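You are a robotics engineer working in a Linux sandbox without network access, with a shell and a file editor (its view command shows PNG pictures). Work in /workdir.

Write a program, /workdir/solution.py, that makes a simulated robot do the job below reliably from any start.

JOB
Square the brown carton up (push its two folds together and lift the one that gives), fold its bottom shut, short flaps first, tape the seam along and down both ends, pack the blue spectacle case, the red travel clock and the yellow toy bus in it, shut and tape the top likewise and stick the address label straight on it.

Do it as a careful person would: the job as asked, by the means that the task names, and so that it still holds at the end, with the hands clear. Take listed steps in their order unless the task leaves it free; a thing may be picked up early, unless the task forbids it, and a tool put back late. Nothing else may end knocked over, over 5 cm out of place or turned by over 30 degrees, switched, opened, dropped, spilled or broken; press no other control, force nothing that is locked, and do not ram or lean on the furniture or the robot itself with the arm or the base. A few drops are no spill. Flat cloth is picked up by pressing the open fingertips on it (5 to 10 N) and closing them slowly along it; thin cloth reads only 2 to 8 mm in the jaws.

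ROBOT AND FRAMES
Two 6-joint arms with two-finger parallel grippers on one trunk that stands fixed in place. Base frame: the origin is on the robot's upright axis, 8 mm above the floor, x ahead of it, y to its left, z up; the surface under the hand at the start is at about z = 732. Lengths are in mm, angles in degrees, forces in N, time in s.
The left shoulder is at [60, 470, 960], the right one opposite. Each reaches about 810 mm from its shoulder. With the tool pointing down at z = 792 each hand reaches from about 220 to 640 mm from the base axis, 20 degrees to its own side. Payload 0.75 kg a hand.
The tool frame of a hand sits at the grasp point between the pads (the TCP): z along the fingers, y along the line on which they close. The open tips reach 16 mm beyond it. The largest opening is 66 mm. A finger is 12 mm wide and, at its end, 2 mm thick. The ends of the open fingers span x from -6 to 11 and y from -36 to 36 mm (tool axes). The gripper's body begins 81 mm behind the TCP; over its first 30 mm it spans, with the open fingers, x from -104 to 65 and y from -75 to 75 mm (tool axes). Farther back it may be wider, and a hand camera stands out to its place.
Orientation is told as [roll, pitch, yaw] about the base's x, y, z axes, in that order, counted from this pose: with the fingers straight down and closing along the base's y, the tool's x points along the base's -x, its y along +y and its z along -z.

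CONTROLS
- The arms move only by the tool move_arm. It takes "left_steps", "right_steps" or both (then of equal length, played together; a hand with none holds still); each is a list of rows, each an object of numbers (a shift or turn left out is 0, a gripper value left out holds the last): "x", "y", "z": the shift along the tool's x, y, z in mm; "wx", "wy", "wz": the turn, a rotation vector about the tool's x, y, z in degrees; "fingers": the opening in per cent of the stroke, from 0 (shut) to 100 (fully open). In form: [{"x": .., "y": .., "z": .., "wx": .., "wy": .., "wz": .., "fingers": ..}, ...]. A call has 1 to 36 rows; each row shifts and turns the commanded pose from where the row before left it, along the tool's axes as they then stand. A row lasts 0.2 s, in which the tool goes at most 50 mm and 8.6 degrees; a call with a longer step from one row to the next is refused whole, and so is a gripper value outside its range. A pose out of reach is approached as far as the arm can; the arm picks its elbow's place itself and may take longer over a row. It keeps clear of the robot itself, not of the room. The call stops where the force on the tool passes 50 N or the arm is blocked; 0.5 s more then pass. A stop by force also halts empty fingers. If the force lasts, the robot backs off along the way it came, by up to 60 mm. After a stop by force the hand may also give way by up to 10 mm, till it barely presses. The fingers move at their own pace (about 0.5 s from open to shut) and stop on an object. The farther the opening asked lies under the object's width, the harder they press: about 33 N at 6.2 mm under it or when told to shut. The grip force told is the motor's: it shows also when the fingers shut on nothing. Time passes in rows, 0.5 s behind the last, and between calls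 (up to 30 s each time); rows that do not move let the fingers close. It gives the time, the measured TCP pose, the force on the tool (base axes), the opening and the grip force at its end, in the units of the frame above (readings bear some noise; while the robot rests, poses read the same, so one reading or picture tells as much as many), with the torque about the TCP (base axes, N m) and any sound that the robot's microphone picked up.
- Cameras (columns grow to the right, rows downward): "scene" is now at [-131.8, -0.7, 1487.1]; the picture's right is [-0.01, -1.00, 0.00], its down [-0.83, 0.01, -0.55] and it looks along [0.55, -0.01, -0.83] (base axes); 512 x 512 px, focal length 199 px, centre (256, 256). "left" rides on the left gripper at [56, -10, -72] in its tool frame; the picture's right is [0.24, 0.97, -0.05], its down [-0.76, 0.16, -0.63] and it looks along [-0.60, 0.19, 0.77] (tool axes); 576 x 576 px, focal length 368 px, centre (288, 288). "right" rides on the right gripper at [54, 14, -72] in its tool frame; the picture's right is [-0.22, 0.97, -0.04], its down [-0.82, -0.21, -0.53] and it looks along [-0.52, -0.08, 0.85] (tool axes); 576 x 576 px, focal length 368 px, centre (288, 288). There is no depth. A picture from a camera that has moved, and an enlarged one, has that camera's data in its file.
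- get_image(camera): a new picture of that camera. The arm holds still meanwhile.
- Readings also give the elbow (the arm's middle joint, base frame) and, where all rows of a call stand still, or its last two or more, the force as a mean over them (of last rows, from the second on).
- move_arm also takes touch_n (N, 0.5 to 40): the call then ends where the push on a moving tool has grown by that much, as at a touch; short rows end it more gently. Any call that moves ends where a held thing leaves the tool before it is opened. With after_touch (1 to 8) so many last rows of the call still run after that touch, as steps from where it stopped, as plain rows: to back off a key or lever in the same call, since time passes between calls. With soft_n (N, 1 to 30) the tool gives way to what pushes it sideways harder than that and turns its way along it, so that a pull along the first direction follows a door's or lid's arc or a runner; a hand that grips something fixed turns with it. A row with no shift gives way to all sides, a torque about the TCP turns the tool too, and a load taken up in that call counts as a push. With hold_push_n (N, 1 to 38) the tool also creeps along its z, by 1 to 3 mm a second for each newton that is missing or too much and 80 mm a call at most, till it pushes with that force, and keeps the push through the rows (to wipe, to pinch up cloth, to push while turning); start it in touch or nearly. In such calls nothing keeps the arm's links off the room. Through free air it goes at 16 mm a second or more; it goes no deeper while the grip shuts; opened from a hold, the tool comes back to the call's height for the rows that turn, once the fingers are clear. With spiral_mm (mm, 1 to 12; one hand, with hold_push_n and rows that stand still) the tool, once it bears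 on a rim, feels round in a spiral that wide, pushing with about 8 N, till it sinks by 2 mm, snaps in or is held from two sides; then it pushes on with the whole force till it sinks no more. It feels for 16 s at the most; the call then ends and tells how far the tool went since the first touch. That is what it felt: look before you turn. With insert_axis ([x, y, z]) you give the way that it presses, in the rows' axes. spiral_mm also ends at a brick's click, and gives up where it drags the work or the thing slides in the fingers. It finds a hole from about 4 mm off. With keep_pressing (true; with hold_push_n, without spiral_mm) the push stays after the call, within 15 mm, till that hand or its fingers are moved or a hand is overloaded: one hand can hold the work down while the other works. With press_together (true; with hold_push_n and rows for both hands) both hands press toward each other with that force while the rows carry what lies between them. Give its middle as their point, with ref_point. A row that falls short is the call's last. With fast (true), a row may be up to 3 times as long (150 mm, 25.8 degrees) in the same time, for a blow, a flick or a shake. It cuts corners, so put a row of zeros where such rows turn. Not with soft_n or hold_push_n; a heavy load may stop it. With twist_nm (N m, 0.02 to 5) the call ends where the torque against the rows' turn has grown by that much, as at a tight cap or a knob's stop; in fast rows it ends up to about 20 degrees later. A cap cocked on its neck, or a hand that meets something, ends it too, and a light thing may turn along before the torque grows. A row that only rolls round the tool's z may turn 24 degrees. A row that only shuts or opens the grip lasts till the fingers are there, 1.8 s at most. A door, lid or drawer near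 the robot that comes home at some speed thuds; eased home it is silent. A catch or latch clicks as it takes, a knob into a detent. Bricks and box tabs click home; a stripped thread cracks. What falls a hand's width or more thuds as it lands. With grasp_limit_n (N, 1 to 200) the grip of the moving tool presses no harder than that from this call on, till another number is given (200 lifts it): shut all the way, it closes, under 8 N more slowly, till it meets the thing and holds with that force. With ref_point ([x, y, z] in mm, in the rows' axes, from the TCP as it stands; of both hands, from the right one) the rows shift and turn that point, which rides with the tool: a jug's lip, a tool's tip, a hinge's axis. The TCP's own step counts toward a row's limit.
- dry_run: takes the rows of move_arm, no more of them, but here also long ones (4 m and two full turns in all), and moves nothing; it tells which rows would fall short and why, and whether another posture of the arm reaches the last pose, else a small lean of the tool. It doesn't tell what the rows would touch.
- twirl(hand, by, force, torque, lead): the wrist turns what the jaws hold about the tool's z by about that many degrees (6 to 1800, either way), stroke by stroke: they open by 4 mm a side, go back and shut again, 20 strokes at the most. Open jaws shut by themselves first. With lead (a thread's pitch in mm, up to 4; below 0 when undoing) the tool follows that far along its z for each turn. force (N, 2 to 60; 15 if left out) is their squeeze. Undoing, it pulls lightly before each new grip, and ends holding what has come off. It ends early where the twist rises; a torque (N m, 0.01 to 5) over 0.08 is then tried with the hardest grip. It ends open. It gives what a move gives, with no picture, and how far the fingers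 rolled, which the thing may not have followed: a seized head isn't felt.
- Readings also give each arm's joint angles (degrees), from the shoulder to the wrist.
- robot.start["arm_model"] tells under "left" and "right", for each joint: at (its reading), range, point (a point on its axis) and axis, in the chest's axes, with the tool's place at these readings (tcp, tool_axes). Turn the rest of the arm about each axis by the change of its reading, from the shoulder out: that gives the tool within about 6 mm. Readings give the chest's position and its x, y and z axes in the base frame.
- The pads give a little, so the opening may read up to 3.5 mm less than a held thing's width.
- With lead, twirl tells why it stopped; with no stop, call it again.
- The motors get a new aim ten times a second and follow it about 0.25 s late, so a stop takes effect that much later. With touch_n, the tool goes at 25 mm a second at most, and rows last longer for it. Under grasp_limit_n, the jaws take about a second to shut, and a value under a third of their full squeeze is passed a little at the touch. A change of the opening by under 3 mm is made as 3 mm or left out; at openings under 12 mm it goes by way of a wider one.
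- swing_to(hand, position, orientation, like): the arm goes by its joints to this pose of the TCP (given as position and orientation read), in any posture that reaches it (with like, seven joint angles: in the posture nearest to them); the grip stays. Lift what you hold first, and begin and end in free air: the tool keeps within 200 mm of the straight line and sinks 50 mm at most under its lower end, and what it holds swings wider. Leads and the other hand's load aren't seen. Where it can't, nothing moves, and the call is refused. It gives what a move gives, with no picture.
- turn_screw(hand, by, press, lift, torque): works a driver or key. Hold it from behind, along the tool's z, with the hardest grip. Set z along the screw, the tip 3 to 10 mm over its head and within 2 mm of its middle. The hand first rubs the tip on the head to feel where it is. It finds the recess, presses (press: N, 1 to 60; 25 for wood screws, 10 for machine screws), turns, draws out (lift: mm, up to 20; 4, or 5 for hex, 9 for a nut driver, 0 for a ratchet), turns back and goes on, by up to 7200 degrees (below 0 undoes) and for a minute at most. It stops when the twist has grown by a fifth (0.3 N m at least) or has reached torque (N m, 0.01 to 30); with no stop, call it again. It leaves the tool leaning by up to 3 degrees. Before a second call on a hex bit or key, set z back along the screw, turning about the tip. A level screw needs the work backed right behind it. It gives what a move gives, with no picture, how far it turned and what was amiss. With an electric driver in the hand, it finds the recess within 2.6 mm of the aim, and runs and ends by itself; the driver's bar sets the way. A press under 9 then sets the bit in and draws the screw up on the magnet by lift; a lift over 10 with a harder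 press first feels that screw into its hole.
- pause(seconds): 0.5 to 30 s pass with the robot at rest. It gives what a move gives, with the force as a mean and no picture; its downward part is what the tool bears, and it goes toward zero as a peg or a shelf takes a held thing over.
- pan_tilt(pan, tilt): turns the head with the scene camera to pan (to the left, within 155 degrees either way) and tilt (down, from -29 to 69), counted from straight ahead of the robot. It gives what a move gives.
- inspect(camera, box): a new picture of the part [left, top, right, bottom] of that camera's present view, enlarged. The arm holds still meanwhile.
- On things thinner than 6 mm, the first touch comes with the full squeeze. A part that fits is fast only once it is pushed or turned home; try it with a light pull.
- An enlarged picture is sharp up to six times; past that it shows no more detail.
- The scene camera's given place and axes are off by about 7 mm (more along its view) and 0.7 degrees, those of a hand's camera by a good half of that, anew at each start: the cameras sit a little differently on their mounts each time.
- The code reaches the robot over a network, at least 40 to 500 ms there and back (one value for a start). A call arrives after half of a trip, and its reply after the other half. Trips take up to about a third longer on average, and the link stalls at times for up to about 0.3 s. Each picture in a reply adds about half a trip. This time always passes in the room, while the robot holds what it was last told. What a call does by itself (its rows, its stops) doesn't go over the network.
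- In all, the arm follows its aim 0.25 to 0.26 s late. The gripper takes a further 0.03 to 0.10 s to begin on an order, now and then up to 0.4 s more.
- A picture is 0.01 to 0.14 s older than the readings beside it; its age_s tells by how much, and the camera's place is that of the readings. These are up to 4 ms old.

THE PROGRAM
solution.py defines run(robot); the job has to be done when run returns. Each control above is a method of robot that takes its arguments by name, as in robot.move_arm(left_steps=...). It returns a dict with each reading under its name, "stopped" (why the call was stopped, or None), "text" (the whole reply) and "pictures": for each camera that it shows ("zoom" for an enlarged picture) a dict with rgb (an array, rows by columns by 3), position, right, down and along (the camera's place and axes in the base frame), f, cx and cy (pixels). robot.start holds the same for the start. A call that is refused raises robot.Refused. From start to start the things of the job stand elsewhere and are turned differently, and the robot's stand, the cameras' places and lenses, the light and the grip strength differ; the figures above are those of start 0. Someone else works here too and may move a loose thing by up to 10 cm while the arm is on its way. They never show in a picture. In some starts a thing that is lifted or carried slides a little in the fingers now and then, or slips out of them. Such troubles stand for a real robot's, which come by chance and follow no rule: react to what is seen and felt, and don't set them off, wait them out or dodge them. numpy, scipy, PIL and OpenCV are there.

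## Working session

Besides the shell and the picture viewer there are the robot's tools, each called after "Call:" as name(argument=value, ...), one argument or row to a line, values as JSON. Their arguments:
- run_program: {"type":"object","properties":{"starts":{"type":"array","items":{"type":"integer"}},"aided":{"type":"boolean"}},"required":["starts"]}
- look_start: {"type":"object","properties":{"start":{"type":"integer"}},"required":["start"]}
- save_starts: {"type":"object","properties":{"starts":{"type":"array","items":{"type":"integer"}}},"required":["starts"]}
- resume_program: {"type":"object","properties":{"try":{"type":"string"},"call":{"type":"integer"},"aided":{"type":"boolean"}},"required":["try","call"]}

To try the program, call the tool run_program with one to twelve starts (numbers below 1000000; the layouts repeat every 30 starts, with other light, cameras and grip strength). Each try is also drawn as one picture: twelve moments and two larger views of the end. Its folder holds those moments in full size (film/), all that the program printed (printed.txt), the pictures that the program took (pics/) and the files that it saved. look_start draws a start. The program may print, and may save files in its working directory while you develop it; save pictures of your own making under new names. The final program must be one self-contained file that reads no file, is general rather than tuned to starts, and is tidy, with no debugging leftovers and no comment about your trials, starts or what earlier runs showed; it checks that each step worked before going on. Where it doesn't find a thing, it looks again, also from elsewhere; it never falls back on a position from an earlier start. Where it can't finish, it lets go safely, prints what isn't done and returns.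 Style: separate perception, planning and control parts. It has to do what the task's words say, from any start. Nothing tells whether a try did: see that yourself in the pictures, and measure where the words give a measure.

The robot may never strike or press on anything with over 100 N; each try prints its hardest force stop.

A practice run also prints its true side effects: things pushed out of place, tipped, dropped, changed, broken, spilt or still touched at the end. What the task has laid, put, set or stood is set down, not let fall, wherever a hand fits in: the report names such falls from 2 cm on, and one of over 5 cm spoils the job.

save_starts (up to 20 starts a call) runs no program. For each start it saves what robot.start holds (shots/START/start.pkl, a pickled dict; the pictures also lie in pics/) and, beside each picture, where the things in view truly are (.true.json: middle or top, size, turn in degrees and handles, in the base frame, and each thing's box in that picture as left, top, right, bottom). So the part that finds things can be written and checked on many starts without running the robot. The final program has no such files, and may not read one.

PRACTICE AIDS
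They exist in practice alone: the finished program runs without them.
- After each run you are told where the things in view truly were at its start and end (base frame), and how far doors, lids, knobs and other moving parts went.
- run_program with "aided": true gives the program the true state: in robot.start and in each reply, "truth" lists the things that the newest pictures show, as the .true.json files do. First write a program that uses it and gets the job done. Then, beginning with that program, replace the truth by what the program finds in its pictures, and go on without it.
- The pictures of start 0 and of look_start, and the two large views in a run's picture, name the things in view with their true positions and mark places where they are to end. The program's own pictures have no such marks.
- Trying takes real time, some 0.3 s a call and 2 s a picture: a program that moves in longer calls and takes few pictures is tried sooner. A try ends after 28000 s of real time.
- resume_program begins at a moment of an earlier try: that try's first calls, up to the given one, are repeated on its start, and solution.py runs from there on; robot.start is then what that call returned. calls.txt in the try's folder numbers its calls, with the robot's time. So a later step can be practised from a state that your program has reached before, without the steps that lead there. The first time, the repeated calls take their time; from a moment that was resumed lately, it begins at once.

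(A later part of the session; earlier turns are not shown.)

```bash
cd /workdir; ls runs | tail -30; cd dev; cat lib.py; cat upd.py
```

```text
056_start14
056_start17
056_start7
057_start29
058_start29
059_start29
060_start29
061_start29
062_start29
063_start29
064_start29
065_start29
066_start29
067_start29
068_start29
069_start1
069_start15
069_start18
069_start20
069_start21
069_start22
069_start24
069_start26
069_start27
069_start6
069_start8
069_start9
070_start18
070_start6
070_start8
"""exec the src modules into the importing namespace"""
import glob, sys, pickle, json, os
_src=''.join(open(f).read() for f in sorted(glob.glob('/workdir/src/[a-y]_*.py')))
open('/workdir/tmp/_all.py','w').write(_src)
exec(compile(_src,'/workdir/tmp/_all.py','exec'))
from PIL import Image
np.set_printoptions(precision=2,suppress=True,linewidth=200)
def R_from_rpy(rpy): return Rotation.from_euler('xyz', rpy, degrees=True).as_matrix() @ TOOL_DOWN
def six(q7): return np.array(q7, float)[[0, 1, 3, 4, 5, 6]]
def f1(v): return np.round(np.asarray(v, float), 1).tolist()
def montage(ims,cols,path='/workdir/tmp/m.png'):
    h=max(i.shape[0] for i in ims); w=max(i.shape[1] for i in ims); rows=-(-len(ims)//cols)
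    m=np.zeros((rows*h,cols*w,3),np.uint8)
    for k,i in enumerate(ims):
        if i.ndim==2: i=np.dstack([i]*3)
        m[k//cols*h:k//cols*h+i.shape[0],k%cols*w:k%cols*w+i.shape[1]]=i
    Image.fromarray(m).save(path)
def load_pic(path,errors=None):
    d=pickle.load(open(path[:-4]+'.pkl','rb')); p=Picture(np.array(Image.open(path[:-4]+'.png')),Pose(*d['cam']),d['f'],d['c'])
    if errors is not None: p=p.corrected(errors)
    p.hidden=np.zeros(p.rgb.shape[:2],bool) if d['hidden'] is None else np.unpackbits(d['hidden']).reshape(p.rgb.shape[:2])>0; p.d=d
    return p
def f0(v): return np.round(np.asarray(v, float)).astype(int).tolist()
def crop(p,c,half,n=400,im=None):
    u=p.project(c); h=half*p.scale(vec(*c)); M=np.array([[n/2/h,0,n/2-u[0]*n/2/h],[0,n/2/h,n/2-u[1]*n/2/h]]); return cv2.warpAffine(p.rgb if im is None else im,M,(n,n),flags=cv2.INTER_CUBIC)
def layout(s):
    from maps import tr
    T=tr(s%30)
    for f in glob.glob(f'/workdir/runs/047_start{s%30}/p00[6-9]*.pkl'): T.update(pickle.load(open(f,'rb'))['truth'])
    return T
def errors47(s): return np.array(eval([l for l in open(f'/workdir/runs/047_start{s}/log.txt') if l.startswith('[')][-1]))
def draw(im,p,lines,col=(0,255,0),k=1):
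    for a,b in zip(p.project(lines.points-lines.along*.3),p.project(lines.points+lines.along*.3)): cv2.line(im,tuple(np.round(((a+.5)*k-.5)*8).astype(int)),tuple(np.round(((b+.5)*k-.5)*8).astype(int)),col,1,cv2.LINE_AA,3)
"""update db.pkl from real get_ready checkpoints"""
from cp import *
DB=pickle.load(open('db.pkl','rb'))
for f in sorted(glob.glob('/workdir/runs/*/cp_get_ready.pkl')):
    run=f.split('/')[-2]; st=int(run.split('start')[1])%30
    if DB[st].get('real') or int(run[:3])<50: continue
    sc=load_job(run,'get_ready').scene; d=DB[st]; d['real']=run; d['z']=sc.table
    for n in [n for n in d if n.isupper()]:
        t=sc.things[getattr(lib,n)]; d[n]=[*t.pose.p[:2],t.pose.yaw,t.stretch[0],t.stretch[2]]
    d['carton']=[*sc.carton.base.p[:2],sc.carton.base.yaw]
pickle.dump(DB,open('db.pkl','wb')); print('real',[s for s in DB if DB[s].get('real')])
```

```bash
cd /workdir; cat src/a_geom.py src/b_robot.py
```

```text
"""Make up a flat carton, tape its bottom, pack three things, tape its top and label it.

The file has five parts: geometry, the robot's model, perception, planning and control.
The steps of the job come last. Lengths are in mm, angles in degrees, forces in N.
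"""
import copy
import functools
import itertools
import re
from collections import namedtuple

import cv2
import numpy as np
from scipy.optimize import least_squares
from scipy.spatial.transform import Rotation

# ======================================================================================
# Geometry
# ======================================================================================

EX, EY, UP = np.eye(3)


def cos(angle):
    return np.cos(np.radians(angle))


def sin(angle):
    return np.sin(np.radians(angle))


def vec(*values):
    return np.array(values, float)


def norm(v):
    return float(np.linalg.norm(v))


def unit(v):
    return np.asarray(v, float) / norm(v)


def heading(v):
    return float(np.degrees(np.arctan2(v[1], v[0])))


def wrap(angle, period=360.0):
    return (angle + period / 2) % period - period / 2


def rot_x(angle):
    c, s = cos(angle), sin(angle)
    return np.array([[1, 0, 0], [0, c, -s], [0, s, c]])


def rot_y(angle):
    c, s = cos(angle), sin(angle)
    return np.array([[c, 0, s], [0, 1, 0], [-s, 0, c]])


def rot_z(angle):
    c, s = cos(angle), sin(angle)
    return np.array([[c, -s, 0], [s, c, 0], [0, 0, 1]])


def from_rotvec(v):
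    return cv2.Rodrigues(np.radians(np.asarray(v, float)))[0]


def to_rotvec(axes):
    return Rotation.from_matrix(axes).as_rotvec(degrees=True)


class Pose(namedtuple('Pose', 'p R')):
    """A frame: its origin, and its axes as the columns of a matrix."""

    def at(self, local):
        return np.asarray(local, float) @ self.R.T + self.p

    def local(self, points):
        return (np.asarray(points, float) - self.p) @ self.R

    def __matmul__(self, other):
        return Pose(self.at(other.p), self.R @ other.R)

    def inverse(self):
        return Pose(-self.p @ self.R, self.R.T)

    def shifted(self, shift):
        return Pose(self.p + shift, self.R)

    def toward(self, other, share):
        turn = to_rotvec(self.R.T @ other.R)
        return Pose(self.p + share * (other.p - self.p), self.R @ from_rotvec(share * turn))

    def gap(self, other):
        """The distance and the angle to another pose."""
        return norm(other.p - self.p), norm(to_rotvec(self.R.T @ other.R))

    @property
    def yaw(self):
        return heading(self.R[:, 0])


def upright(x, y, z, yaw):
    return Pose(vec(x, y, z), rot_z(yaw))


def box_corners(low, high):
    return np.array(list(itertools.product(*zip(low, high))), float)


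class Box(namedtuple('Box', 'pose low high')):
    """A block, given by two opposite corners in a frame."""

    def corners(self):
        return self.pose.at(box_corners(self.low, self.high))

    def distance(self, points):
        """How far each point is from the block; negative inside it."""
        local = self.pose.local(points)
        beyond = np.maximum(self.low - local, local - self.high)
        return np.linalg.norm(np.maximum(beyond, 0), axis=-1) + np.minimum(beyond.max(-1), 0)


class Blocks:
    """Several boxes, to be tested against many points at once."""

    def __init__(self, boxes):
        self.axes = np.array([box.pose.R for box in boxes])
        self.middles = np.array([box.pose.at((box.low + box.high) / 2) for box in boxes])[:, None]
        self.halves = np.array([(box.high - box.low) / 2 for box in boxes])[:, None]

    def gaps(self, points):
        """For each box, how far the nearest point is from it; negative if one is inside."""
        beyond = np.abs((points - self.middles) @ self.axes) - self.halves
        return (np.sqrt((np.maximum(beyond, 0) ** 2).sum(2)) + np.minimum(beyond.max(2), 0)).min(1)

    def hide(self, eye, points):
        """Which points lie behind a box, seen from an eye."""
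        origin, rays = (eye - self.middles) @ self.axes, (points - eye) @ self.axes + 1e-9
        inset = np.sign(rays) * (self.halves - 0.3)
        enter, leave = ((-inset - origin) / rays).max(2), ((inset - origin) / rays).min(2)
        return (enter < np.minimum(leave, 1)).any(0)


def standing_box(pose, length, width, height):
    return Box(pose, vec(-length / 2, -width / 2, 0), vec(length / 2, width / 2, height))


class Trouble(Exception):
    """A step of the job cannot be carried on."""


class Mishap(Trouble):
    """Something has been moved, missed or lost from the fingers, and the step can begin anew."""


# ======================================================================================
# The robot's model
# ======================================================================================

SIDES = {'left': 1.0, 'right': -1.0}
OTHER = {'left': 'right', 'right': 'left'}
TOOL_DOWN = np.diag([-1.0, 1.0, -1.0])
UPPER_ARM, FOREARM, HAND, CRANK = 305.9, 300.0, 199.7, 11.31
TIP = vec(3.2, 0, 16)                               # the middle of the fingertips, in tool axes
WIDEST = 66.0
JOINT_RANGE = np.array([[-175, 175], [-104, 70], [2, 166], [-175, 175], [-105, 126], [-175, 175]], float)
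STIFFNESS = vec(90, 330, 160, 62, 90, 20)           # of the joints, N m per radian
SAG = vec(0, 0.135, 0.135, 0.8, 0.5, 0)             # degrees per N m of the arm's own weight
FRICTION = vec(0.28, 0, 0, 0.15, 0.13, 0.28)        # degrees by which a joint trails ...
LOAD_FRICTION = vec(0, 0.085, 0.11, 0, 0, 0)        # ... and the same per N m of weight
EYE = vec(-130, 0, 1490)                            # about where the head's camera is
ROBOT_PLATE = Box(upright(0, 0, 0, 0), vec(-300, -700, 800), vec(172, 700, 835))
ARM_BASES = [Box(upright(60, 470 * sign, 835, 45), vec(-88, -88, 0), vec(88, 88, 80)) for sign in SIDES.values()]
HAND_BLOCKS = [((-22, -75, -113), (15, 75, -81)),   # in tool axes: rail, motor, bracket, camera
               ((-46, -30, -185), (25, 30, -105)),
               ((-125, -26, -160), (-40, 26, -91)),
               ((15, -18, -95), (65, 18, -66))]


def tool_axes(facing, lean, roll=0.0):
    """Tool axes with the fingers leaning from straight down toward a compass direction.

    With no roll the jaws close across that direction and the hand's bracket is on top."""
    return rot_z(facing) @ rot_y(-lean) @ TOOL_DOWN @ rot_z(roll)


def tip_pose(tip, axes):
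    """The tool's pose that brings the middle of the fingertips to a point."""
    return Pose(np.asarray(tip, float) - axes @ TIP, axes)


def finger_hull(width, side, length):
    """The corners of one finger's last `length` mm, in tool axes."""
    corners = []
    for back in (0.0, length):
        for x in (-1.7 - 0.39 * back, 8.2 + 0.23 * back):
            for y in (0.1 * back, 1.7 + 0.41 * back):
                corners.append((x, side * (width / 2 + y), TIP[2] - back))
    return np.array(corners)


def hand_solids(tool, width):
    """The convex pieces of a hand, each as its corners."""
    pieces = [finger_hull(width, side, 62) for side in (1, -1)]
    pieces += [box_corners((-26, side * width / 2, -81), (22, side * (width / 2 + 27), -46)) for side in (1, -1)]
    return [tool.at(piece) for piece in pieces + [box_corners(*block) for block in HAND_BLOCKS]]


def hand_boxes(tool):
    fingers = ((-22, -55, -81), (20, 55, TIP[2]))
    return [Box(tool, vec(*low), vec(*high)) for low, high in HAND_BLOCKS + [fingers]]


def edge_points(corners, spacing=22):
    """Points along the twelve edges of a solid whose corners are ordered as a box's."""
    points = [corners]
    for a, b in itertools.combinations(range(8), 2):
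        if a ^ b in (1, 2, 4):
            points.append(np.linspace(corners[a], corners[b], int(norm(corners[b] - corners[a]) / spacing) + 2)[1:-1])
    return np.vstack(points)


@functools.lru_cache(maxsize=None)
def hand_points(width):
    """Points all over a hand, in tool axes."""
    return np.vstack([edge_points(piece) for piece in hand_solids(upright(0, 0, 0, 0), width)])


def link_box(start, end, radius):
    along = unit(end - start)
    axes = rot_z(heading(along)) @ rot_y(heading((along[2], norm(along[:2]))))
    return Box(Pose(start, axes), vec(-radius, -radius, -radius), vec(radius, radius, norm(end - start) + 0.6 * radius))


class Load(namedtuple('Load', 'boxes weight centre contact')):
    """What a hand carries, in tool axes, and the point with which it pushes on things."""

    @classmethod
    def held_by(cls, tool, boxes, weight, contact=None):
        boxes = [box._replace(pose=tool.inverse() @ box.pose) for box in boxes]
        return cls(boxes, weight, boxes[0].corners().mean(0), TIP if contact is None else tool.local(contact))

    def placed(self, tool):
        return [box._replace(pose=tool @ box.pose) for box in self.boxes]


NO_LOAD = Load([], 0.0, TIP, TIP)
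NO_PUSH = np.zeros(3)


class Goal(namedtuple('Goal', 'pose width push', defaults=(None, None, NO_PUSH))):
    """Where a hand is to go (None: it stays), its opening (None: as it is) and the force that it is to exert there."""

    def toward(self, other, share):
        width = None if other.width is None else self.width + share * (other.width - self.width)
        return Goal(self.pose.toward(other.pose, share), width, self.push + share * (other.push - self.push))


def as_goals(way):
    return [Goal(step) if isinstance(step, Pose) else step for step in (way if isinstance(way, list) else [way])]


class Kinematics:
    """One arm: waist, shoulder, elbow and a three-joint wrist."""

    def __init__(self, side):
        self.side = side
        self.sense = -SIDES[side]
        self.shoulder = vec(60, 470 * SIDES[side], 960)

    def chain(self, q):
        """The tool's pose, and for each joint a point on its axis and the axis."""
        s = self.sense
        waist = rot_z(s * q[0])
        elbow = self.shoulder + waist @ rot_y(q[1] + CRANK)[:, 2] * UPPER_ARM
        forearm = waist @ rot_y(q[1] + q[2]) @ rot_z(s * q[3])
        wrist = elbow + forearm[:, 2] * FOREARM
        tool = forearm @ rot_y(q[4]) @ rot_z(s * q[5])
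        points = np.array([self.shoulder, self.shoulder, elbow, wrist, wrist, wrist])
        axes = np.array([s * UP, waist[:, 1], waist[:, 1], s * forearm[:, 2], forearm[:, 1], s * tool[:, 2]])
        return Pose(wrist + tool[:, 2] * HAND, tool), points, axes

    def forward(self, q):
        return self.chain(q)[0]

    def links(self, q):
        """Boxes round the upper arm and the forearm."""
        joints = self.chain(q)[1]
        return [link_box(joints[0], joints[2], 55), link_box(joints[2], joints[3], 36)]

    def inverse(self, pose, near=None):
        """Joint angles for a pose; the elbow comes out straight where it is out of reach."""
        s = self.sense
        w = pose.p - pose.R[:, 2] * HAND - self.shoulder
        d = np.clip(norm(w), 30, UPPER_ARM + FOREARM - 1e-3)
        waist, lean = heading(w), heading((w[2], np.hypot(w[0], w[1])))
        upper = lean - np.degrees(np.arccos((UPPER_ARM ** 2 + d * d - FOREARM ** 2) / (2 * UPPER_ARM * d)))
        fore = lean + np.degrees(np.arccos((FOREARM ** 2 + d * d - UPPER_ARM ** 2) / (2 * FOREARM * d)))
        m = (rot_z(waist) @ rot_y(fore)).T @ pose.R
        q = vec(s * waist, upper - CRANK, fore - upper + CRANK, s * heading(m[:2, 2]),
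                np.degrees(np.arccos(np.clip(m[2, 2], -1, 1))), s * heading((-m[2, 0], m[2, 1])))
        flipped = vec(*q[:3], wrap(q[3] + 180), -q[4], wrap(q[5] + 180))
        if near is not None and np.abs(flipped - near).sum() < np.abs(q - near).sum():
            return flipped
        return q

    @staticmethod
    def margin(q):
        """The degrees left to a joint's end, a straight elbow or a straight wrist; the shoulder's count twice."""
        to_ends = (np.minimum(q - JOINT_RANGE[:, 0], JOINT_RANGE[:, 1] - q) * (1, 2, 1, 1, 1, 1)).min()
        return float(min(to_ends, q[2] - CRANK - 12, abs(q[4]) - 8))

    def lead(self, q, moving, push, load):
        """How far the command must lie beyond the angles q for the soft joints to get there.

        `moving` is each joint's sense of motion, `push` the force that the hand is to exert."""
        tool, points, axes = self.chain(q)

        def torque(point, force):
            return np.einsum('ij,ij->i', np.cross(point - points, force), axes) / 1000

        own = (torque(points[2], 11.8 * UP) * vec(1, 1, 0, 0, 0, 0) + torque(points[3], 6.9 * UP)
               + torque(tool.at((-10, 0, 80 - HAND)), 7.8 * UP))
        added = torque(tool.at(load.centre), load.weight * UP) + torque(tool.at(load.contact), push)
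        friction = (FRICTION + LOAD_FRICTION * np.abs(own + added)) * moving
        return SAG * own + friction + np.degrees(added / STIFFNESS)
```

```bash
cd /workdir; for r in runs/069_*; do echo -n "$r: "; ls $r/p*genexpr.png | sed 's/.*\/p//; s/_genexpr.png//' | tr '\n' ' '; echo; done; ls -d runs/05[0-6]_* | tr '\n' ' '; cd dev; OMP_NUM_THREADS=1 python3 surv.py 069_start15:75 069_start21:53 069_start22:1
```

```text
runs/069_start1: 006 007 008 056 057 058 
runs/069_start15: 006 007 008 009 010 011 015 016 017 021 022 023 075 076 077 078 079 080 084 085 086 090 091 092 096 097 098 
runs/069_start18: 006 007 008 053 054 055 
runs/069_start20: 006 007 008 053 054 055 
runs/069_start21: 006 007 008 053 054 055 
runs/069_start22: 006 007 008 009 010 011 015 016 017 021 022 023 027 028 029 
runs/069_start24: 006 007 008 054 055 056 
runs/069_start26: 006 007 008 061 062 063 
runs/069_start27: 006 007 008 060 061 062 
runs/069_start6: 006 007 008 060 061 062 
runs/069_start8: 006 007 008 059 060 061 
runs/069_start9: 006 007 008 057 058 059 
runs/050_start16 runs/050_start23 runs/050_start8 runs/051_start29 runs/052_start29 runs/053_start29 runs/054_start29 runs/055_start29 runs/056_start14 runs/056_start17 runs/056_start7 069_start15:75 carton leaflet 1.13 table 0.25 label 1.31 case 1.33 clock 1.21 bus 1.10 gun 1.03 leaf@[131, -36, 0] err [5, 5, 2, 3, 0] q0.15 cerr 69
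069_start21:53 None leaflet 1.16 table 0.21 label 1.33 case 1.24 clock 1.16 bus 1.19 gun 1.10 leaf@[-55, -437, -14] err [4, 3, 5, 3, 4] q0.38 cerr 3
069_start22:1 spectacle case leaflet 1.17 table 0.18 label 1.24 leaf@[121, 223, 4] err [12]
```

View /workdir/tmp/m.png

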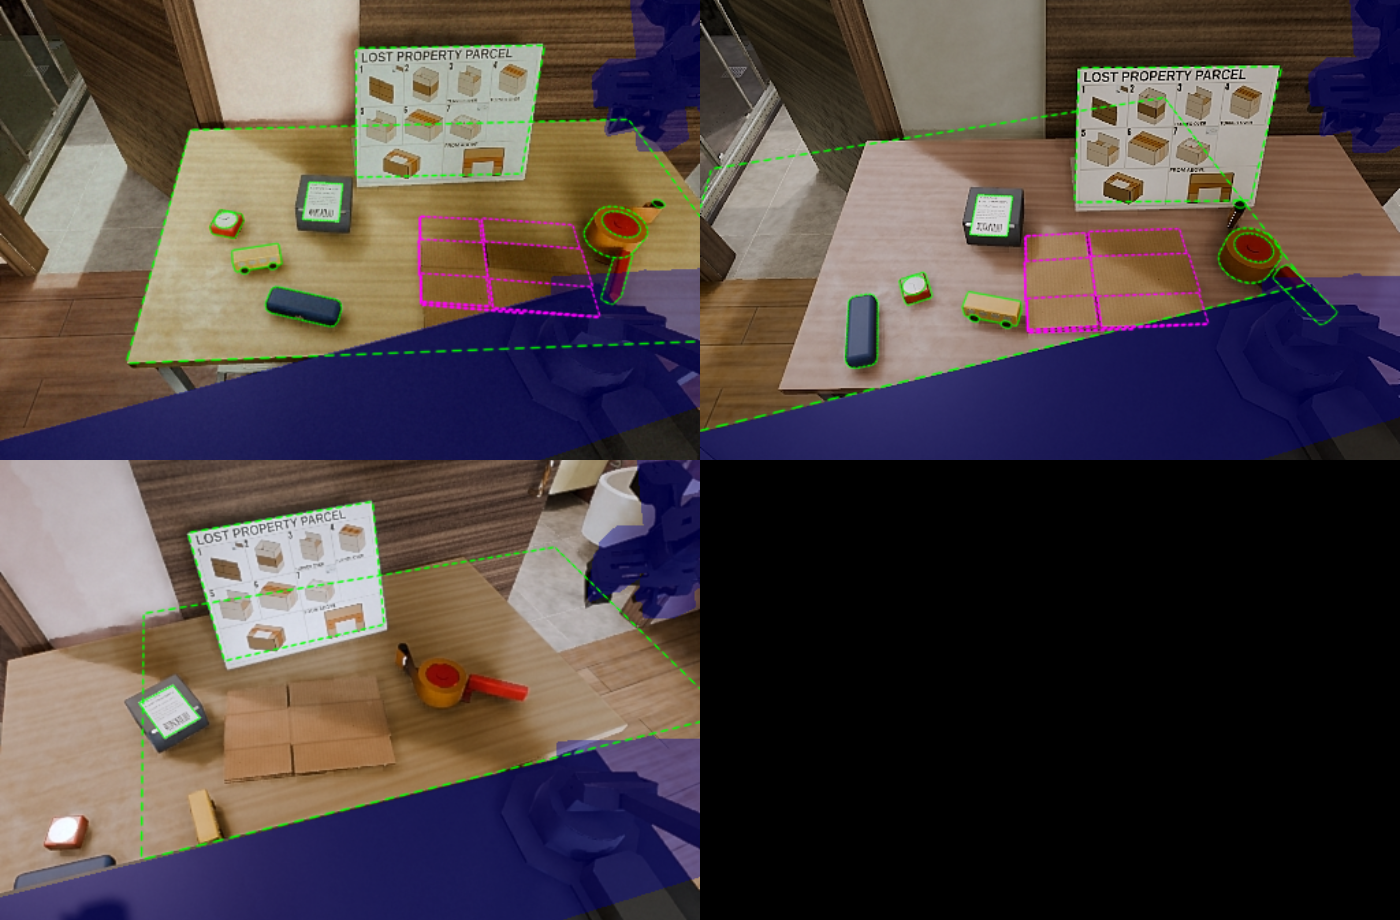

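```bash
cd /workdir/dev; cat sub.py; cat > t1.py <<'E'
import lib
from lib import *
lib.log=lambda *a:None
def one(f):
    p=load_pic(f); T=p.d['truth']; z=p.d['table']
    if 'brown carton' not in T: return f+' no truth'
    out=f.split('runs/')[1][:17]
    h0=p.hidden.copy()
    for g in (0,3):
        p.hidden=grown(h0|p.cover([b.corners() for b in ARM_BASES]),g) if g else h0
        e=Edges(p,vec(420,-420,z))
        for bend in (0,1e-9):
            c=match_carton(e,Carton.flat(upright(380,-120,z,-90)),250,60,0,bend) if not bend else mc(e,Carton.flat(upright(380,-120,z,-90)),250,60)
            out+=' | %3.0f q%.2f'%(norm((c.panels()[0].corners().mean(0)-T['brown carton']['centre'])[:2]),e.quality(c.lines(p))[0])
    return out
def mc(edges,guess,reach,turn):
    def judge(values, level):
        return edges.total(guess.changed(values).lines(edges.picture).counted_once(edges.picture), level)
    shifts, found = area(np.zeros(3), reach, reach, 7), []
    for yaw in steps(turn, 4):
        lines = guess.changed(vec(0, 0, yaw, 0, 0, 0, 0, 0)).lines(edges.picture, 28).counted_once(edges.picture)
        scores = edges.total(lines, 0, shifts)
        found += [(scores[k], *shifts[k, :2], yaw, 0) for k in np.argsort(-scores)[:3]]
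    fits=[climb(judge,vec(*s,0,0,0,0),(4,4,2,0,0,0,0,0)) for s in distinct(found,11,5)]
    return guess.changed(max(fits, key=lambda fit: fit[1])[0])
if __name__=='__main__':
    import multiprocessing as mp
    fs=[f'/workdir/runs/069_start15/p{n:03d}_genexpr.png' for n in (8,17,77,86,92)]+[f'/workdir/runs/069_start{s}/p008_genexpr.png' for s in (1,6,21)]
    for o in mp.Pool(2).imap(one,fs): print(o,flush=True)
E
time OMP_NUM_THREADS=1 python3 t1.py
```

```text
def sub(f,a,b,n=1):
    import glob
    f=glob.glob('/workdir/src/'+f+'*')[0]; s=open(f).read(); assert s.count(a)>=1 and (n==0 or s.count(a)==n),(f,s.count(a),a); open(f,'w').write(s.replace(a,b))
def between(f,a,b,new):
    import glob
    f=glob.glob('/workdir/src/'+f+'*')[0]; s=open(f).read(); i=s.index(a); j=s.index(b,i+1) if b else len(s); open(f,'w').write(s[:i]+new+s[j:])
069_start15/p008_ | 321 q0.11 | 404 q0.14 | 405 q0.14 | 404 q0.14
069_start15/p017_ | 325 q0.15 | 324 q0.15 | 404 q0.13 | 184 q0.06
069_start15/p077_ | 379 q0.13 | 379 q0.13 | 379 q0.13 | 379 q0.13
069_start15/p086_ | 379 q0.12 | 302 q0.10 | 379 q0.12 | 302 q0.10
069_start15/p092_ | 382 q0.13 | 381 q0.13 | 382 q0.13 | 381 q0.13
069_start1/p008_g |   8 q0.25 |   9 q0.25 |   8 q0.25 |   9 q0.24
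069_start6/p008_g |  10 q0.40 |  11 q0.41 |  10 q0.40 |  11 q0.41
069_start21/p008_ |  19 q0.24 |  21 q0.24 |  19 q0.25 |  21 q0.24
real	0m31.923s
user	0m59.581s
sys	0m2.698s
```

View /workdir/runs/069_start15/p077_genexpr.png

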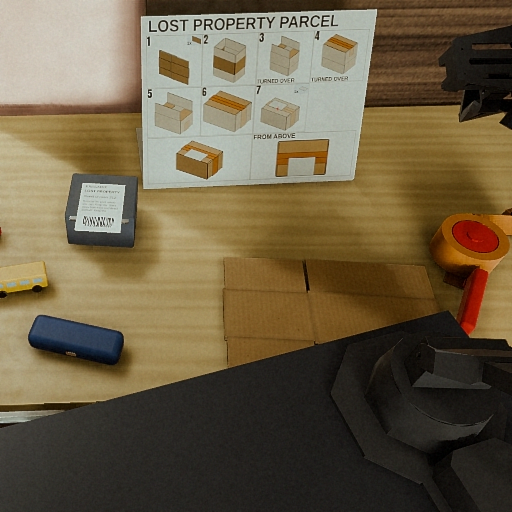

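```bash
cd /workdir/dev; cat > t2.py <<'E'
import lib
from lib import *
p=load_pic('/workdir/runs/069_start15/p077_genexpr.png'); T=p.d['truth']; z=p.d['table']; t=T['brown carton']; print(t)
e=Edges(p,vec(420,-420,z))
g=Carton.flat(upright(380,-120,z,t['yaw']))
for yaw in (t['yaw'],):
  g=Carton.flat(upright(380,-120,z,-105)); g=g._replace(base=g.base.shifted(vec(*(t['centre']-g.panels()[0].corners().mean(0))[:2],0)))
ims=[]
for dx in (0,69):
    def judge(v,l): return e.total(g.changed(v).lines(p),l)
    v,s=climb(judge,vec(dx,-0.25*dx,0,0,0,0,0,0),(4,4,2,0,0,0,0,0)); c=g.changed(v); print(v,[round(judge(v,l)) for l in range(3)],e.quality(c.lines(p)))
    L=c.lines(p); val,_=e.read(L,2); im=cv2.resize(p.rgb,None,fx=2,fy=2)
    draw(im,p,L.where(val>0.1),(0,255,0),2); draw(im,p,L.where(val<-0.05),(255,0,0),2); draw(im,p,L.where((val>=-0.05)&(val<=0.1)),(255,255,255),2); ims.append(im[380:800,380:1000])
lv=np.log(cv2.GaussianBlur(p.rgb.astype(np.float32),(0,0),1.2)+12)
for a in (lv[...,0]-lv[...,1],lv[...,1]-lv[...,2]):
    a=a[190:400,190:500]; lo,hi=np.percentile(a,(25,95)); ims.append(cv2.resize(np.clip((a-lo)/(hi-lo)*255,0,255).astype(np.uint8),None,fx=2,fy=2))
montage(ims,2)
E
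python3 t2.py
```

```text
{'name': 'brown carton', 'centre': [276.0, -420.0, 748.0], 'size': [210.0, 101.0, 4.0], 'yaw': -111.0, 'tilt': 0, 'foot_top_z': [747.0, 750.0]}
[ 8.2  0.  -5.8  0.   0.   0.   0.   0. ] [671, 511, 687] (0.24550355693576692, 2082.7583464586874)
[ 76.4  -23.65  -6.2    0.     0.     0.     0.     0.  ] [531, 271, 391] (0.08979090625657545, 3019.107093134726)
```

View /workdir/tmp/m.png

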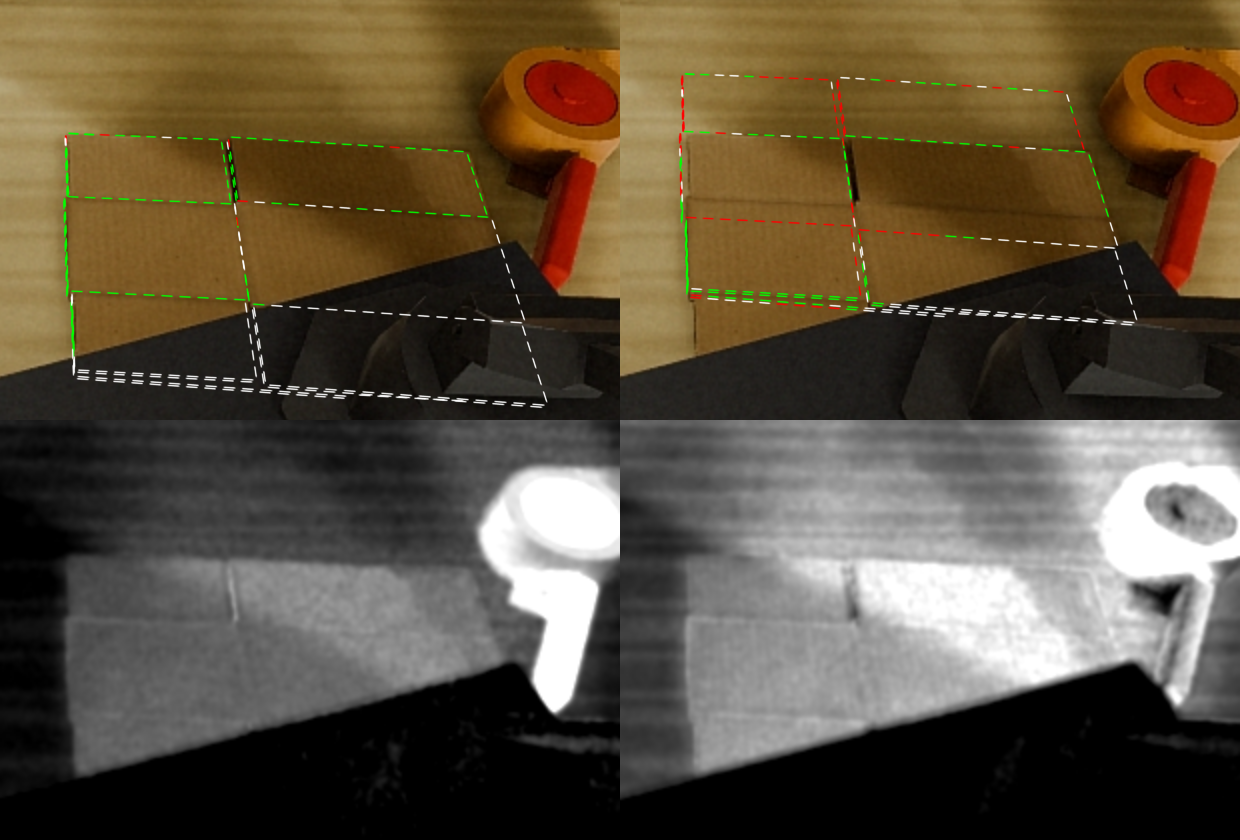

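```bash
cd /workdir/dev; cat > t2.py <<'E'
import lib
from lib import *
ims=[]
for f in ('069_start15/p077','069_start21/p055','069_start22/p008','069_start1/p058'):
    p=load_pic(f'/workdir/runs/{f}_genexpr.png'); T=p.d['truth']; z=p.d['table']
    print([ (k,v) for k,v in T.items() if 'leaf' in k or 'stand' in k])
    F=Finder(p,vec(420,-420,z)); t=F.find(LEAFLET,area(vec(660,-320,z),200,340,8)); print(t.pose.p,t.pose.yaw,z)
    im=cv2.resize(p.rgb,None,fx=2,fy=2,interpolation=cv2.INTER_CUBIC); draw(im,p,t.lines(p),(0,255,0),2)
    K=Kind('l',[np.array([(x,y,z) for x,z in ((-24,3),(124,265)) for y in (-210,210)],float)],{},[0,1],0)
    draw(im,p,t._replace(kind=K).lines(p),(255,0,0),2)
    c=(p.project(t.middle)*2).astype(int); ims.append(im[max(c[1]-220,0):c[1]+260,max(c[0]-300,0):c[0]+300])
montage(ims,2)
E
python3 t2.py
```

```text
[]
[ 581.75 -485.11  746.45] -11.0 746.4549620101517
[('parcel leaflet', {'name': 'parcel leaflet', 'centre': [585.0, -498.0, 881.0], 'size': [420.0, 193.0, 265.0], 'yaw': -103.0, 'tilt': 0, 'foot_top_z': [748.0, 1013.0]})]
[ 515.   -485.31  746.39] -13.5 746.3949680960019
[]
[ 667.2  -151.83  738.  ] 6.099999999999999 738.0
[]
[ 624.75 -327.68  736.99] -2.7 736.9937861333829
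```

View /workdir/tmp/m.png

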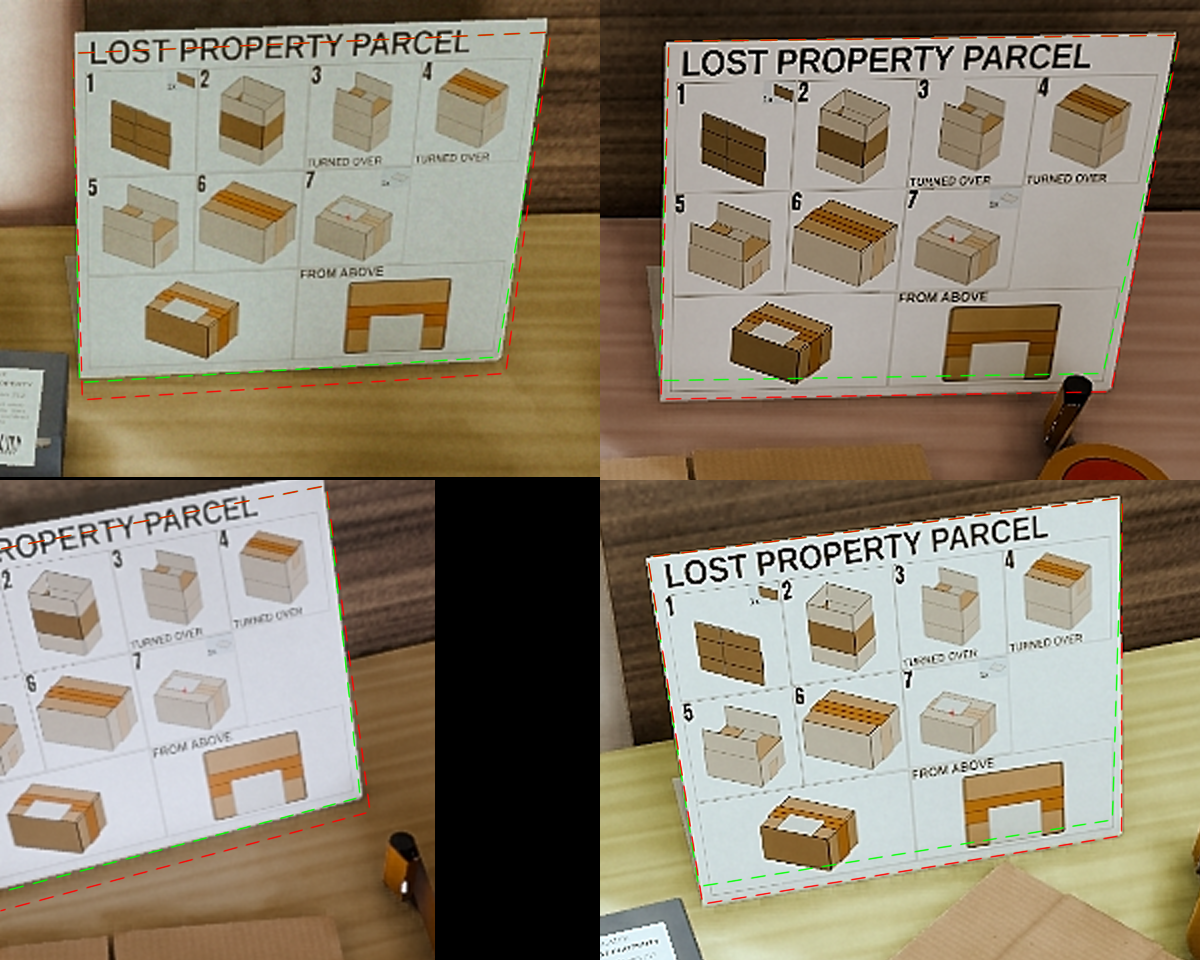

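```bash
cd /workdir/dev; cat > e1.py <<'E'
from sub import *
sub('e_','((0, 3), (124, 265))','((0, 3), (150, 264))')
sub('e_','(124 * t, y, 265 * t)','(150 * t, y, 264 * t)')
sub('g_','rot_y(25)), vec(-3, -213, -60), vec(150, 213, 296))','rot_y(30)), vec(-3, -213, -80), vec(150, 213, 304))')
sub('m_','''        picture.hidden = picture.cover(solids + [plate.corners()], 4 * picture.scale(point))''',
'''        solids += [box.corners() for box in (plate, *ARM_BASES)]
        picture.hidden = picture.cover(solids, 1 + 4 * picture.scale(point))''')
sub('g_','''        if not find(whole, LEAFLET''','''        whole.edges.ignore(grown(whole.picture.hidden, 8))
        if not find(whole, LEAFLET''')
sub('f_','''        scores = edges.total(lines, 0, shifts)''','''        scores = edges.total(lines.counted_once(edges.picture) if guess.lying else lines, 0, shifts)''')
sub('f_','distinct(found, 11, 3)','distinct(found, 11, 3 if bend else 6)')
E
python3 e1.py; sed -i 's/P=\[load_pic(f) for f in fs\];/P=[load_pic(f) for f in fs]; [setattr(p,"hidden",grown(p.hidden|p.cover([b.corners() for b in ARM_BASES]),1)) for p in P if int(run[:3])<71];/' surv.py
A=""; for r in ../runs/069_* ../runs/050_* ../runs/056_* ../runs/051_*; do n=$(basename $r); A="$A $n:1"; [ $n != 069_start22 ] && A="$A $n:40"; done; time OMP_NUM_THREADS=1 python3 surv.py $A -q
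```

```text
069_start1:1 None leaflet 1.23 table 0.13 label 1.32 case 1.34 clock 1.20 bus 1.09 gun 1.25 leaf@[82, -43, -4] err [12, 10, 11, 7, 8] q0.31 cerr 8
069_start1:40 None leaflet 1.30 table 0.14 label 1.28 case 1.34 clock 1.17 bus 1.04 gun 1.26 leaf@[80, -41, -4] err [10, 9, 10, 8, 6] q0.33 cerr 6
069_start15:1 None leaflet 1.09 table 0.18 label 1.19 case 1.34 clock 1.23 bus 1.13 gun 1.02 leaf@[104, -50, -2] err [13, 17, 22, 21, 27] q0.28 cerr 18
069_start15:40 None leaflet 1.34 table 0.22 label 1.31 case 1.33 clock 1.21 bus 1.10 gun 1.03 leaf@[103, -37, 1] err [5, 5, 2, 3, 1] q0.31 cerr 4
069_start18:1 None leaflet 1.27 table 0.24 label 1.28 case 1.28 clock 1.11 bus 1.16 gun 1.14 leaf@[66, -54, -7] err [12, 12, 14, 14, 17] q0.39 cerr 13
069_start18:40 None leaflet 1.34 table 0.20 label 1.31 case 1.28 clock 1.12 bus 1.17 gun 1.10 leaf@[63, -48, -7] err [13, 13, 13, 12, 7] q0.40 cerr 11
069_start20:1 None leaflet 1.06 table 0.30 label 1.10 case 1.34 clock 1.20 bus 1.18 gun 1.20 leaf@[134, 20, 1] err [34, 46, 36, 40] q0.27 cerr 29
069_start20:40 None leaflet 1.33 table 0.39 label 1.27 case 1.11 clock 1.17 bus 1.16 gun 1.19 leaf@[91, 53, 1] err [3, 5, 3, 5] q0.31 cerr 1
069_start21:1 None leaflet 1.11 table 0.14 label 1.17 case 1.29 clock 1.20 bus 1.19 gun 1.09 leaf@[82, -177, 1] err [19, 20, 22, 28, 31] q0.32 cerr 19
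069_start21:40 None leaflet 1.36 table 0.17 label 1.33 case 1.24 clock 1.16 bus 1.19 gun 1.07 leaf@[77, -134, 1] err [4, 3, 5, 3, 5] q0.38 cerr 3
069_start22:1 spectacle case leaflet 1.35 table 0.08 label 1.24 leaf@[9, 265, 11] err [12]
069_start24:1 None leaflet 1.24 table 0.31 label 1.20 case 1.32 clock 1.03 bus 1.21 gun 1.26 leaf@[113, -107, 8] err [21, 18, 19, 24, 27] q0.35
069_start24:40 None leaflet 1.32 table 0.31 label 1.22 case 1.31 clock 1.02 bus 1.12 gun 1.25 leaf@[105, -99, 8] err [4, 3, 1, 5, 12] q0.37
069_start26:1 None leaflet 1.32 table 0.13 label 1.35 case 1.18 clock 1.25 bus 1.24 gun 1.24 leaf@[92, -7, 6] err [4, 4, 5, 6, 17] q0.28 cerr 6
069_start26:40 None leaflet 1.31 table 0.13 label 1.34 case 1.15 clock 1.24 bus 1.23 gun 1.26 leaf@[94, -9, 6] err [3, 4, 5, 4, 4] q0.28 cerr 2
069_start27:1 None leaflet 1.35 table 0.21 label 1.28 case 0.91 clock 1.22 bus 1.21 gun 1.11 leaf@[91, -77, -2] err [10, 8, 9, 6, 13] q0.44 cerr 6
069_start27:40 None leaflet 1.36 table 0.20 label 1.29 case 0.91 clock 1.19 bus 1.22 gun 1.11 leaf@[92, -73, -2] err [9, 5, 4, 4, 8] q0.44 cerr 4
069_start6:1 None leaflet 1.39 table 0.40 label 1.33 case 1.34 clock 1.17 bus 1.22 gun 1.18 leaf@[96, 32, -11] err [11, 11, 10, 11] q0.47 cerr 11
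069_start6:40 None leaflet 1.40 table 0.42 label 1.34 case 1.34 clock 1.17 bus 1.23 gun 1.19 leaf@[99, 31, -10] err [8, 6, 8, 7] q0.47 cerr 6
069_start8:1 None leaflet 1.23 table 0.33 label 1.11 case 0.99 clock 1.16 bus 1.06 gun 1.18 leaf@[46, -54, 13] err [32, 5, 4, 2, 4] q0.38
069_start8:40 None leaflet 1.29 table 0.33 label 1.06 case 0.93 clock 1.16 bus 1.02 gun 1.19 leaf@[41, -49, 13] err [34, 5, 4, 3, 1] q0.39
069_start9:1 None leaflet 1.06 table 0.17 label 1.12 case 1.33 clock 1.26 bus 1.23 gun 1.13 leaf@[143, -162, -5] err [23, 13, 12, 18, 15] q0.33 cerr 11
069_start9:40 None leaflet 1.33 table 0.25 label 1.31 case 1.33 clock 1.24 bus 1.23 gun 1.13 leaf@[109, -118, -4] err [5, 5, 4, 4, 7] q0.38 cerr 1
050_start16:1 None leaflet 1.35 table 0.37 label 1.33 case 1.37 clock 0.96 bus 1.14 gun 1.24 leaf@[103, -37, 0] err [7, 5, 10, 6, 8] q0.37
050_start16:40 None leaflet 1.36 table 0.37 label 1.32 case 1.36 clock 0.95 bus 1.13 gun 1.24 leaf@[104, -38, 1] err [2, 3, 7, 3, 4] q0.37
050_start23:1 None leaflet 1.19 table 0.21 label 1.31 case 1.37 clock 1.18 bus 1.17 gun 1.20 leaf@[49, -189, 8] err [12, 10, 15, 10, 17] q0.32
050_start23:40 None leaflet 1.31 table 0.27 label 1.31 case 1.37 clock 1.15 bus 1.18 gun 1.18 leaf@[44, -187, 8] err [6, 5, 4, 5, 9] q0.32
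050_start8:1 None leaflet 1.23 table 0.33 label 1.10 case 0.95 clock 1.17 bus 1.06 gun 1.18 leaf@[46, -54, 13] err [31, 4, 3, 2, 4] q0.38multiprocessing.pool.RemoteTraceback: 
"""
Traceback (most recent call last):
  File "/workdir/dev/surv.py", line 8, in one
    P=[load_pic(f) for f in fs]; [setattr(p,"hidden",grown(p.hidden|p.cover([b.corners() for b in ARM_BASES]),1)) for p in P if int(run[:3])<71]; it=iter(P); c=Calibration(); c.table=P[0].d['table']; sc=Scene(c,lambda *a:next(it)); r=sc.survey()
                                                                                                                                                                                       ~^^^
IndexError: list index out of range
"""

The above exception was the direct cause of the following exception:

Traceback (most recent call last):
  File "/workdir/dev/surv.py", line 24, in <module>
    for o,im in mp.Pool(2).imap(one,A): print(o,flush=True); ims.append(im)
                ~~~~~~~~~~~~~~~^^^^^^^
IndexError: list index out of range

real	1m10.989s
user	2m14.190s
sys	0m5.293s
```

```bash
cd /workdir/dev; OMP_NUM_THREADS=1 python3 surv.py 069_start1:40 069_start21:40 069_start22:1 069_start26:40 069_start8:40 069_start27:40 >/dev/null
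```

```text
(no output)
```

View /workdir/tmp/m.png

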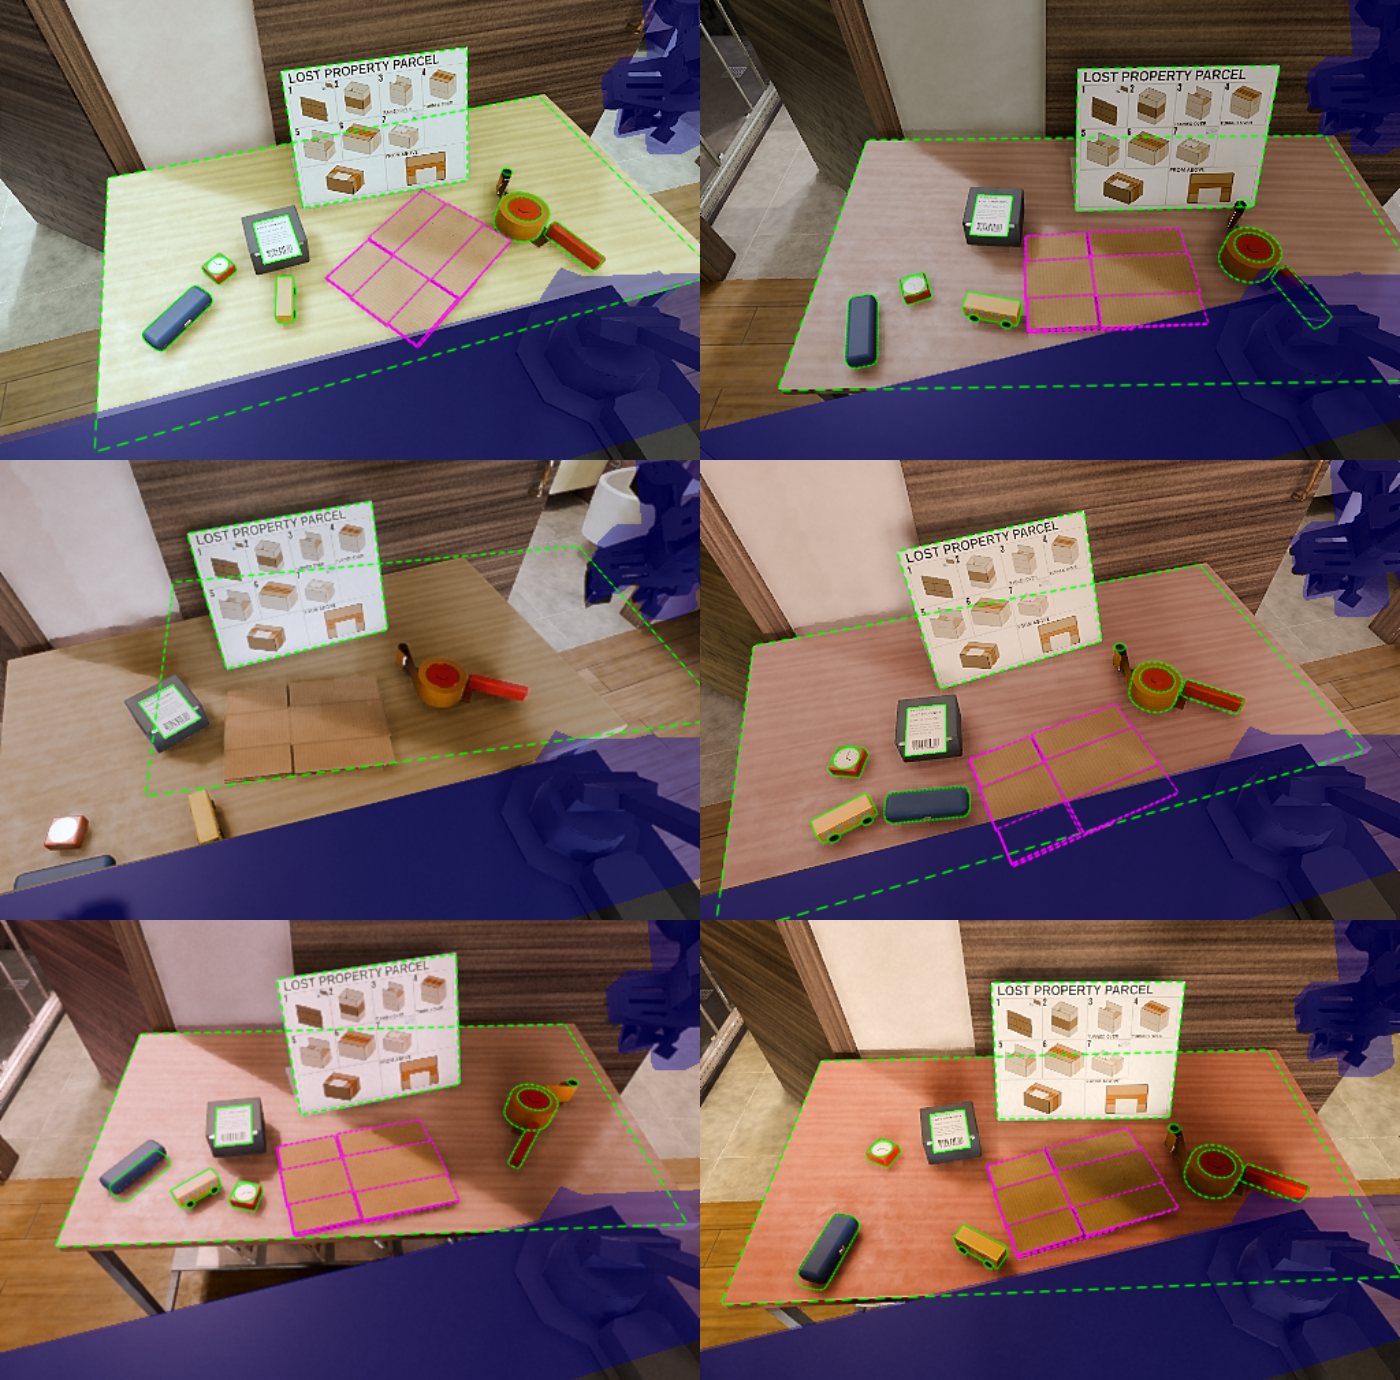

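```bash
cd /workdir/dev; cat > e1.py <<'E'
from sub import *
between('g_','    def survey(self):','    def _finder(','''    def survey(self):
        """Find everything on the table; gives the name of the first thing that is not found, or None."""
        def find(finder, kind, places):
            for other in found:
                finder.ignore(self.solids(other))
            self.things[kind] = finder.find(kind, places)
            found.extend([kind] * (kind is not TABLE))
            return self.things[kind]

        found, ahead = [], vec(480, -170, self.table)
        whole = Finder(self.view(ahead, 860), ahead)
        whole.edges.ignore(grown(whole.picture.hidden, 8))
        for kind, offset, reach in ((LEAFLET, (160, -130, 0), (200, 380)), (TABLE, (80, -10, 0), (170, 320))):
            if not find(whole, kind, area(ahead + offset, *reach, 8)):
                return kind.name
        left, right = (Finder(self.view(point, reach), point) for point, reach in
                       zip(self.things[TABLE].pose.at([(-130, 330, 0), (-130, -200, 0)]), (400, 460)))
        for finder, kind in ((left, LABEL), (left, CASE), (left, CLOCK), (left, BUS), (right, GUN)):
            if not find(finder, kind, self.places(finder.near, 400, 6)):
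                return kind.name
        right.ignore(self.solids(GUN))
        flat = Carton.flat(upright(*right.near + (-30, 250, 0), -90))
        self.carton = match_carton(right.edges, flat, 280, 60, 0, 0)
        return None if right.edges.quality(self.carton.lines(right.picture))[0] > 0.17 else 'carton'

''')
E
python3 e1.py; python3 - <<'E'
import pickle,numpy as np
from lib import *
DB=pickle.load(open('db.pkl','rb'))
R={}
for s,d in DB.items():
    if s in (21,22): continue
    t=upright(*d['TABLE'][:2],0,d['TABLE'][2])
    R.setdefault('T',[]).append(d['TABLE'][:3]); R.setdefault('Lf',[]).append(d['LEAFLET'][:3])
    for k in ('CASE','BUS','CLOCK','LABEL','carton'): R.setdefault(k,[]).append([*t.local((*d[k][:2],0))[:2],d[k][2]])
    R.setdefault('GUN',[]).append(t.local(upright(*d['GUN'][:2],0,d['GUN'][2]).at((150,0,0))))
for k,v in R.items(): print(k,f0(np.min(v,0)),f0(np.max(v,0)))
E
OMP_NUM_THREADS=1 python3 surv.py 069_start22:1 069_start22:15
```

```text
T [508, -410, -13] [662, 7, 14]
Lf [610, -498, -19] [828, -96, 14]
CASE [-295, 134, -167] [-17, 510, 117]
BUS [-321, 20, -158] [-28, 521, 178]
CLOCK [-275, 237, -135] [103, 529, 143]
LABEL [-163, 64, -40] [-7, 349, 33]
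carton [-326, -78, -138] [-42, 230, -57]
GUN [-231, -579, 0] [-60, -297, 0]
069_start22:1 table leaflet 1.35 err []
069_start22:15 spectacle case leaflet 1.37 table 0.11 label 1.24 leaf@[63, -75, -3] err [12]
```

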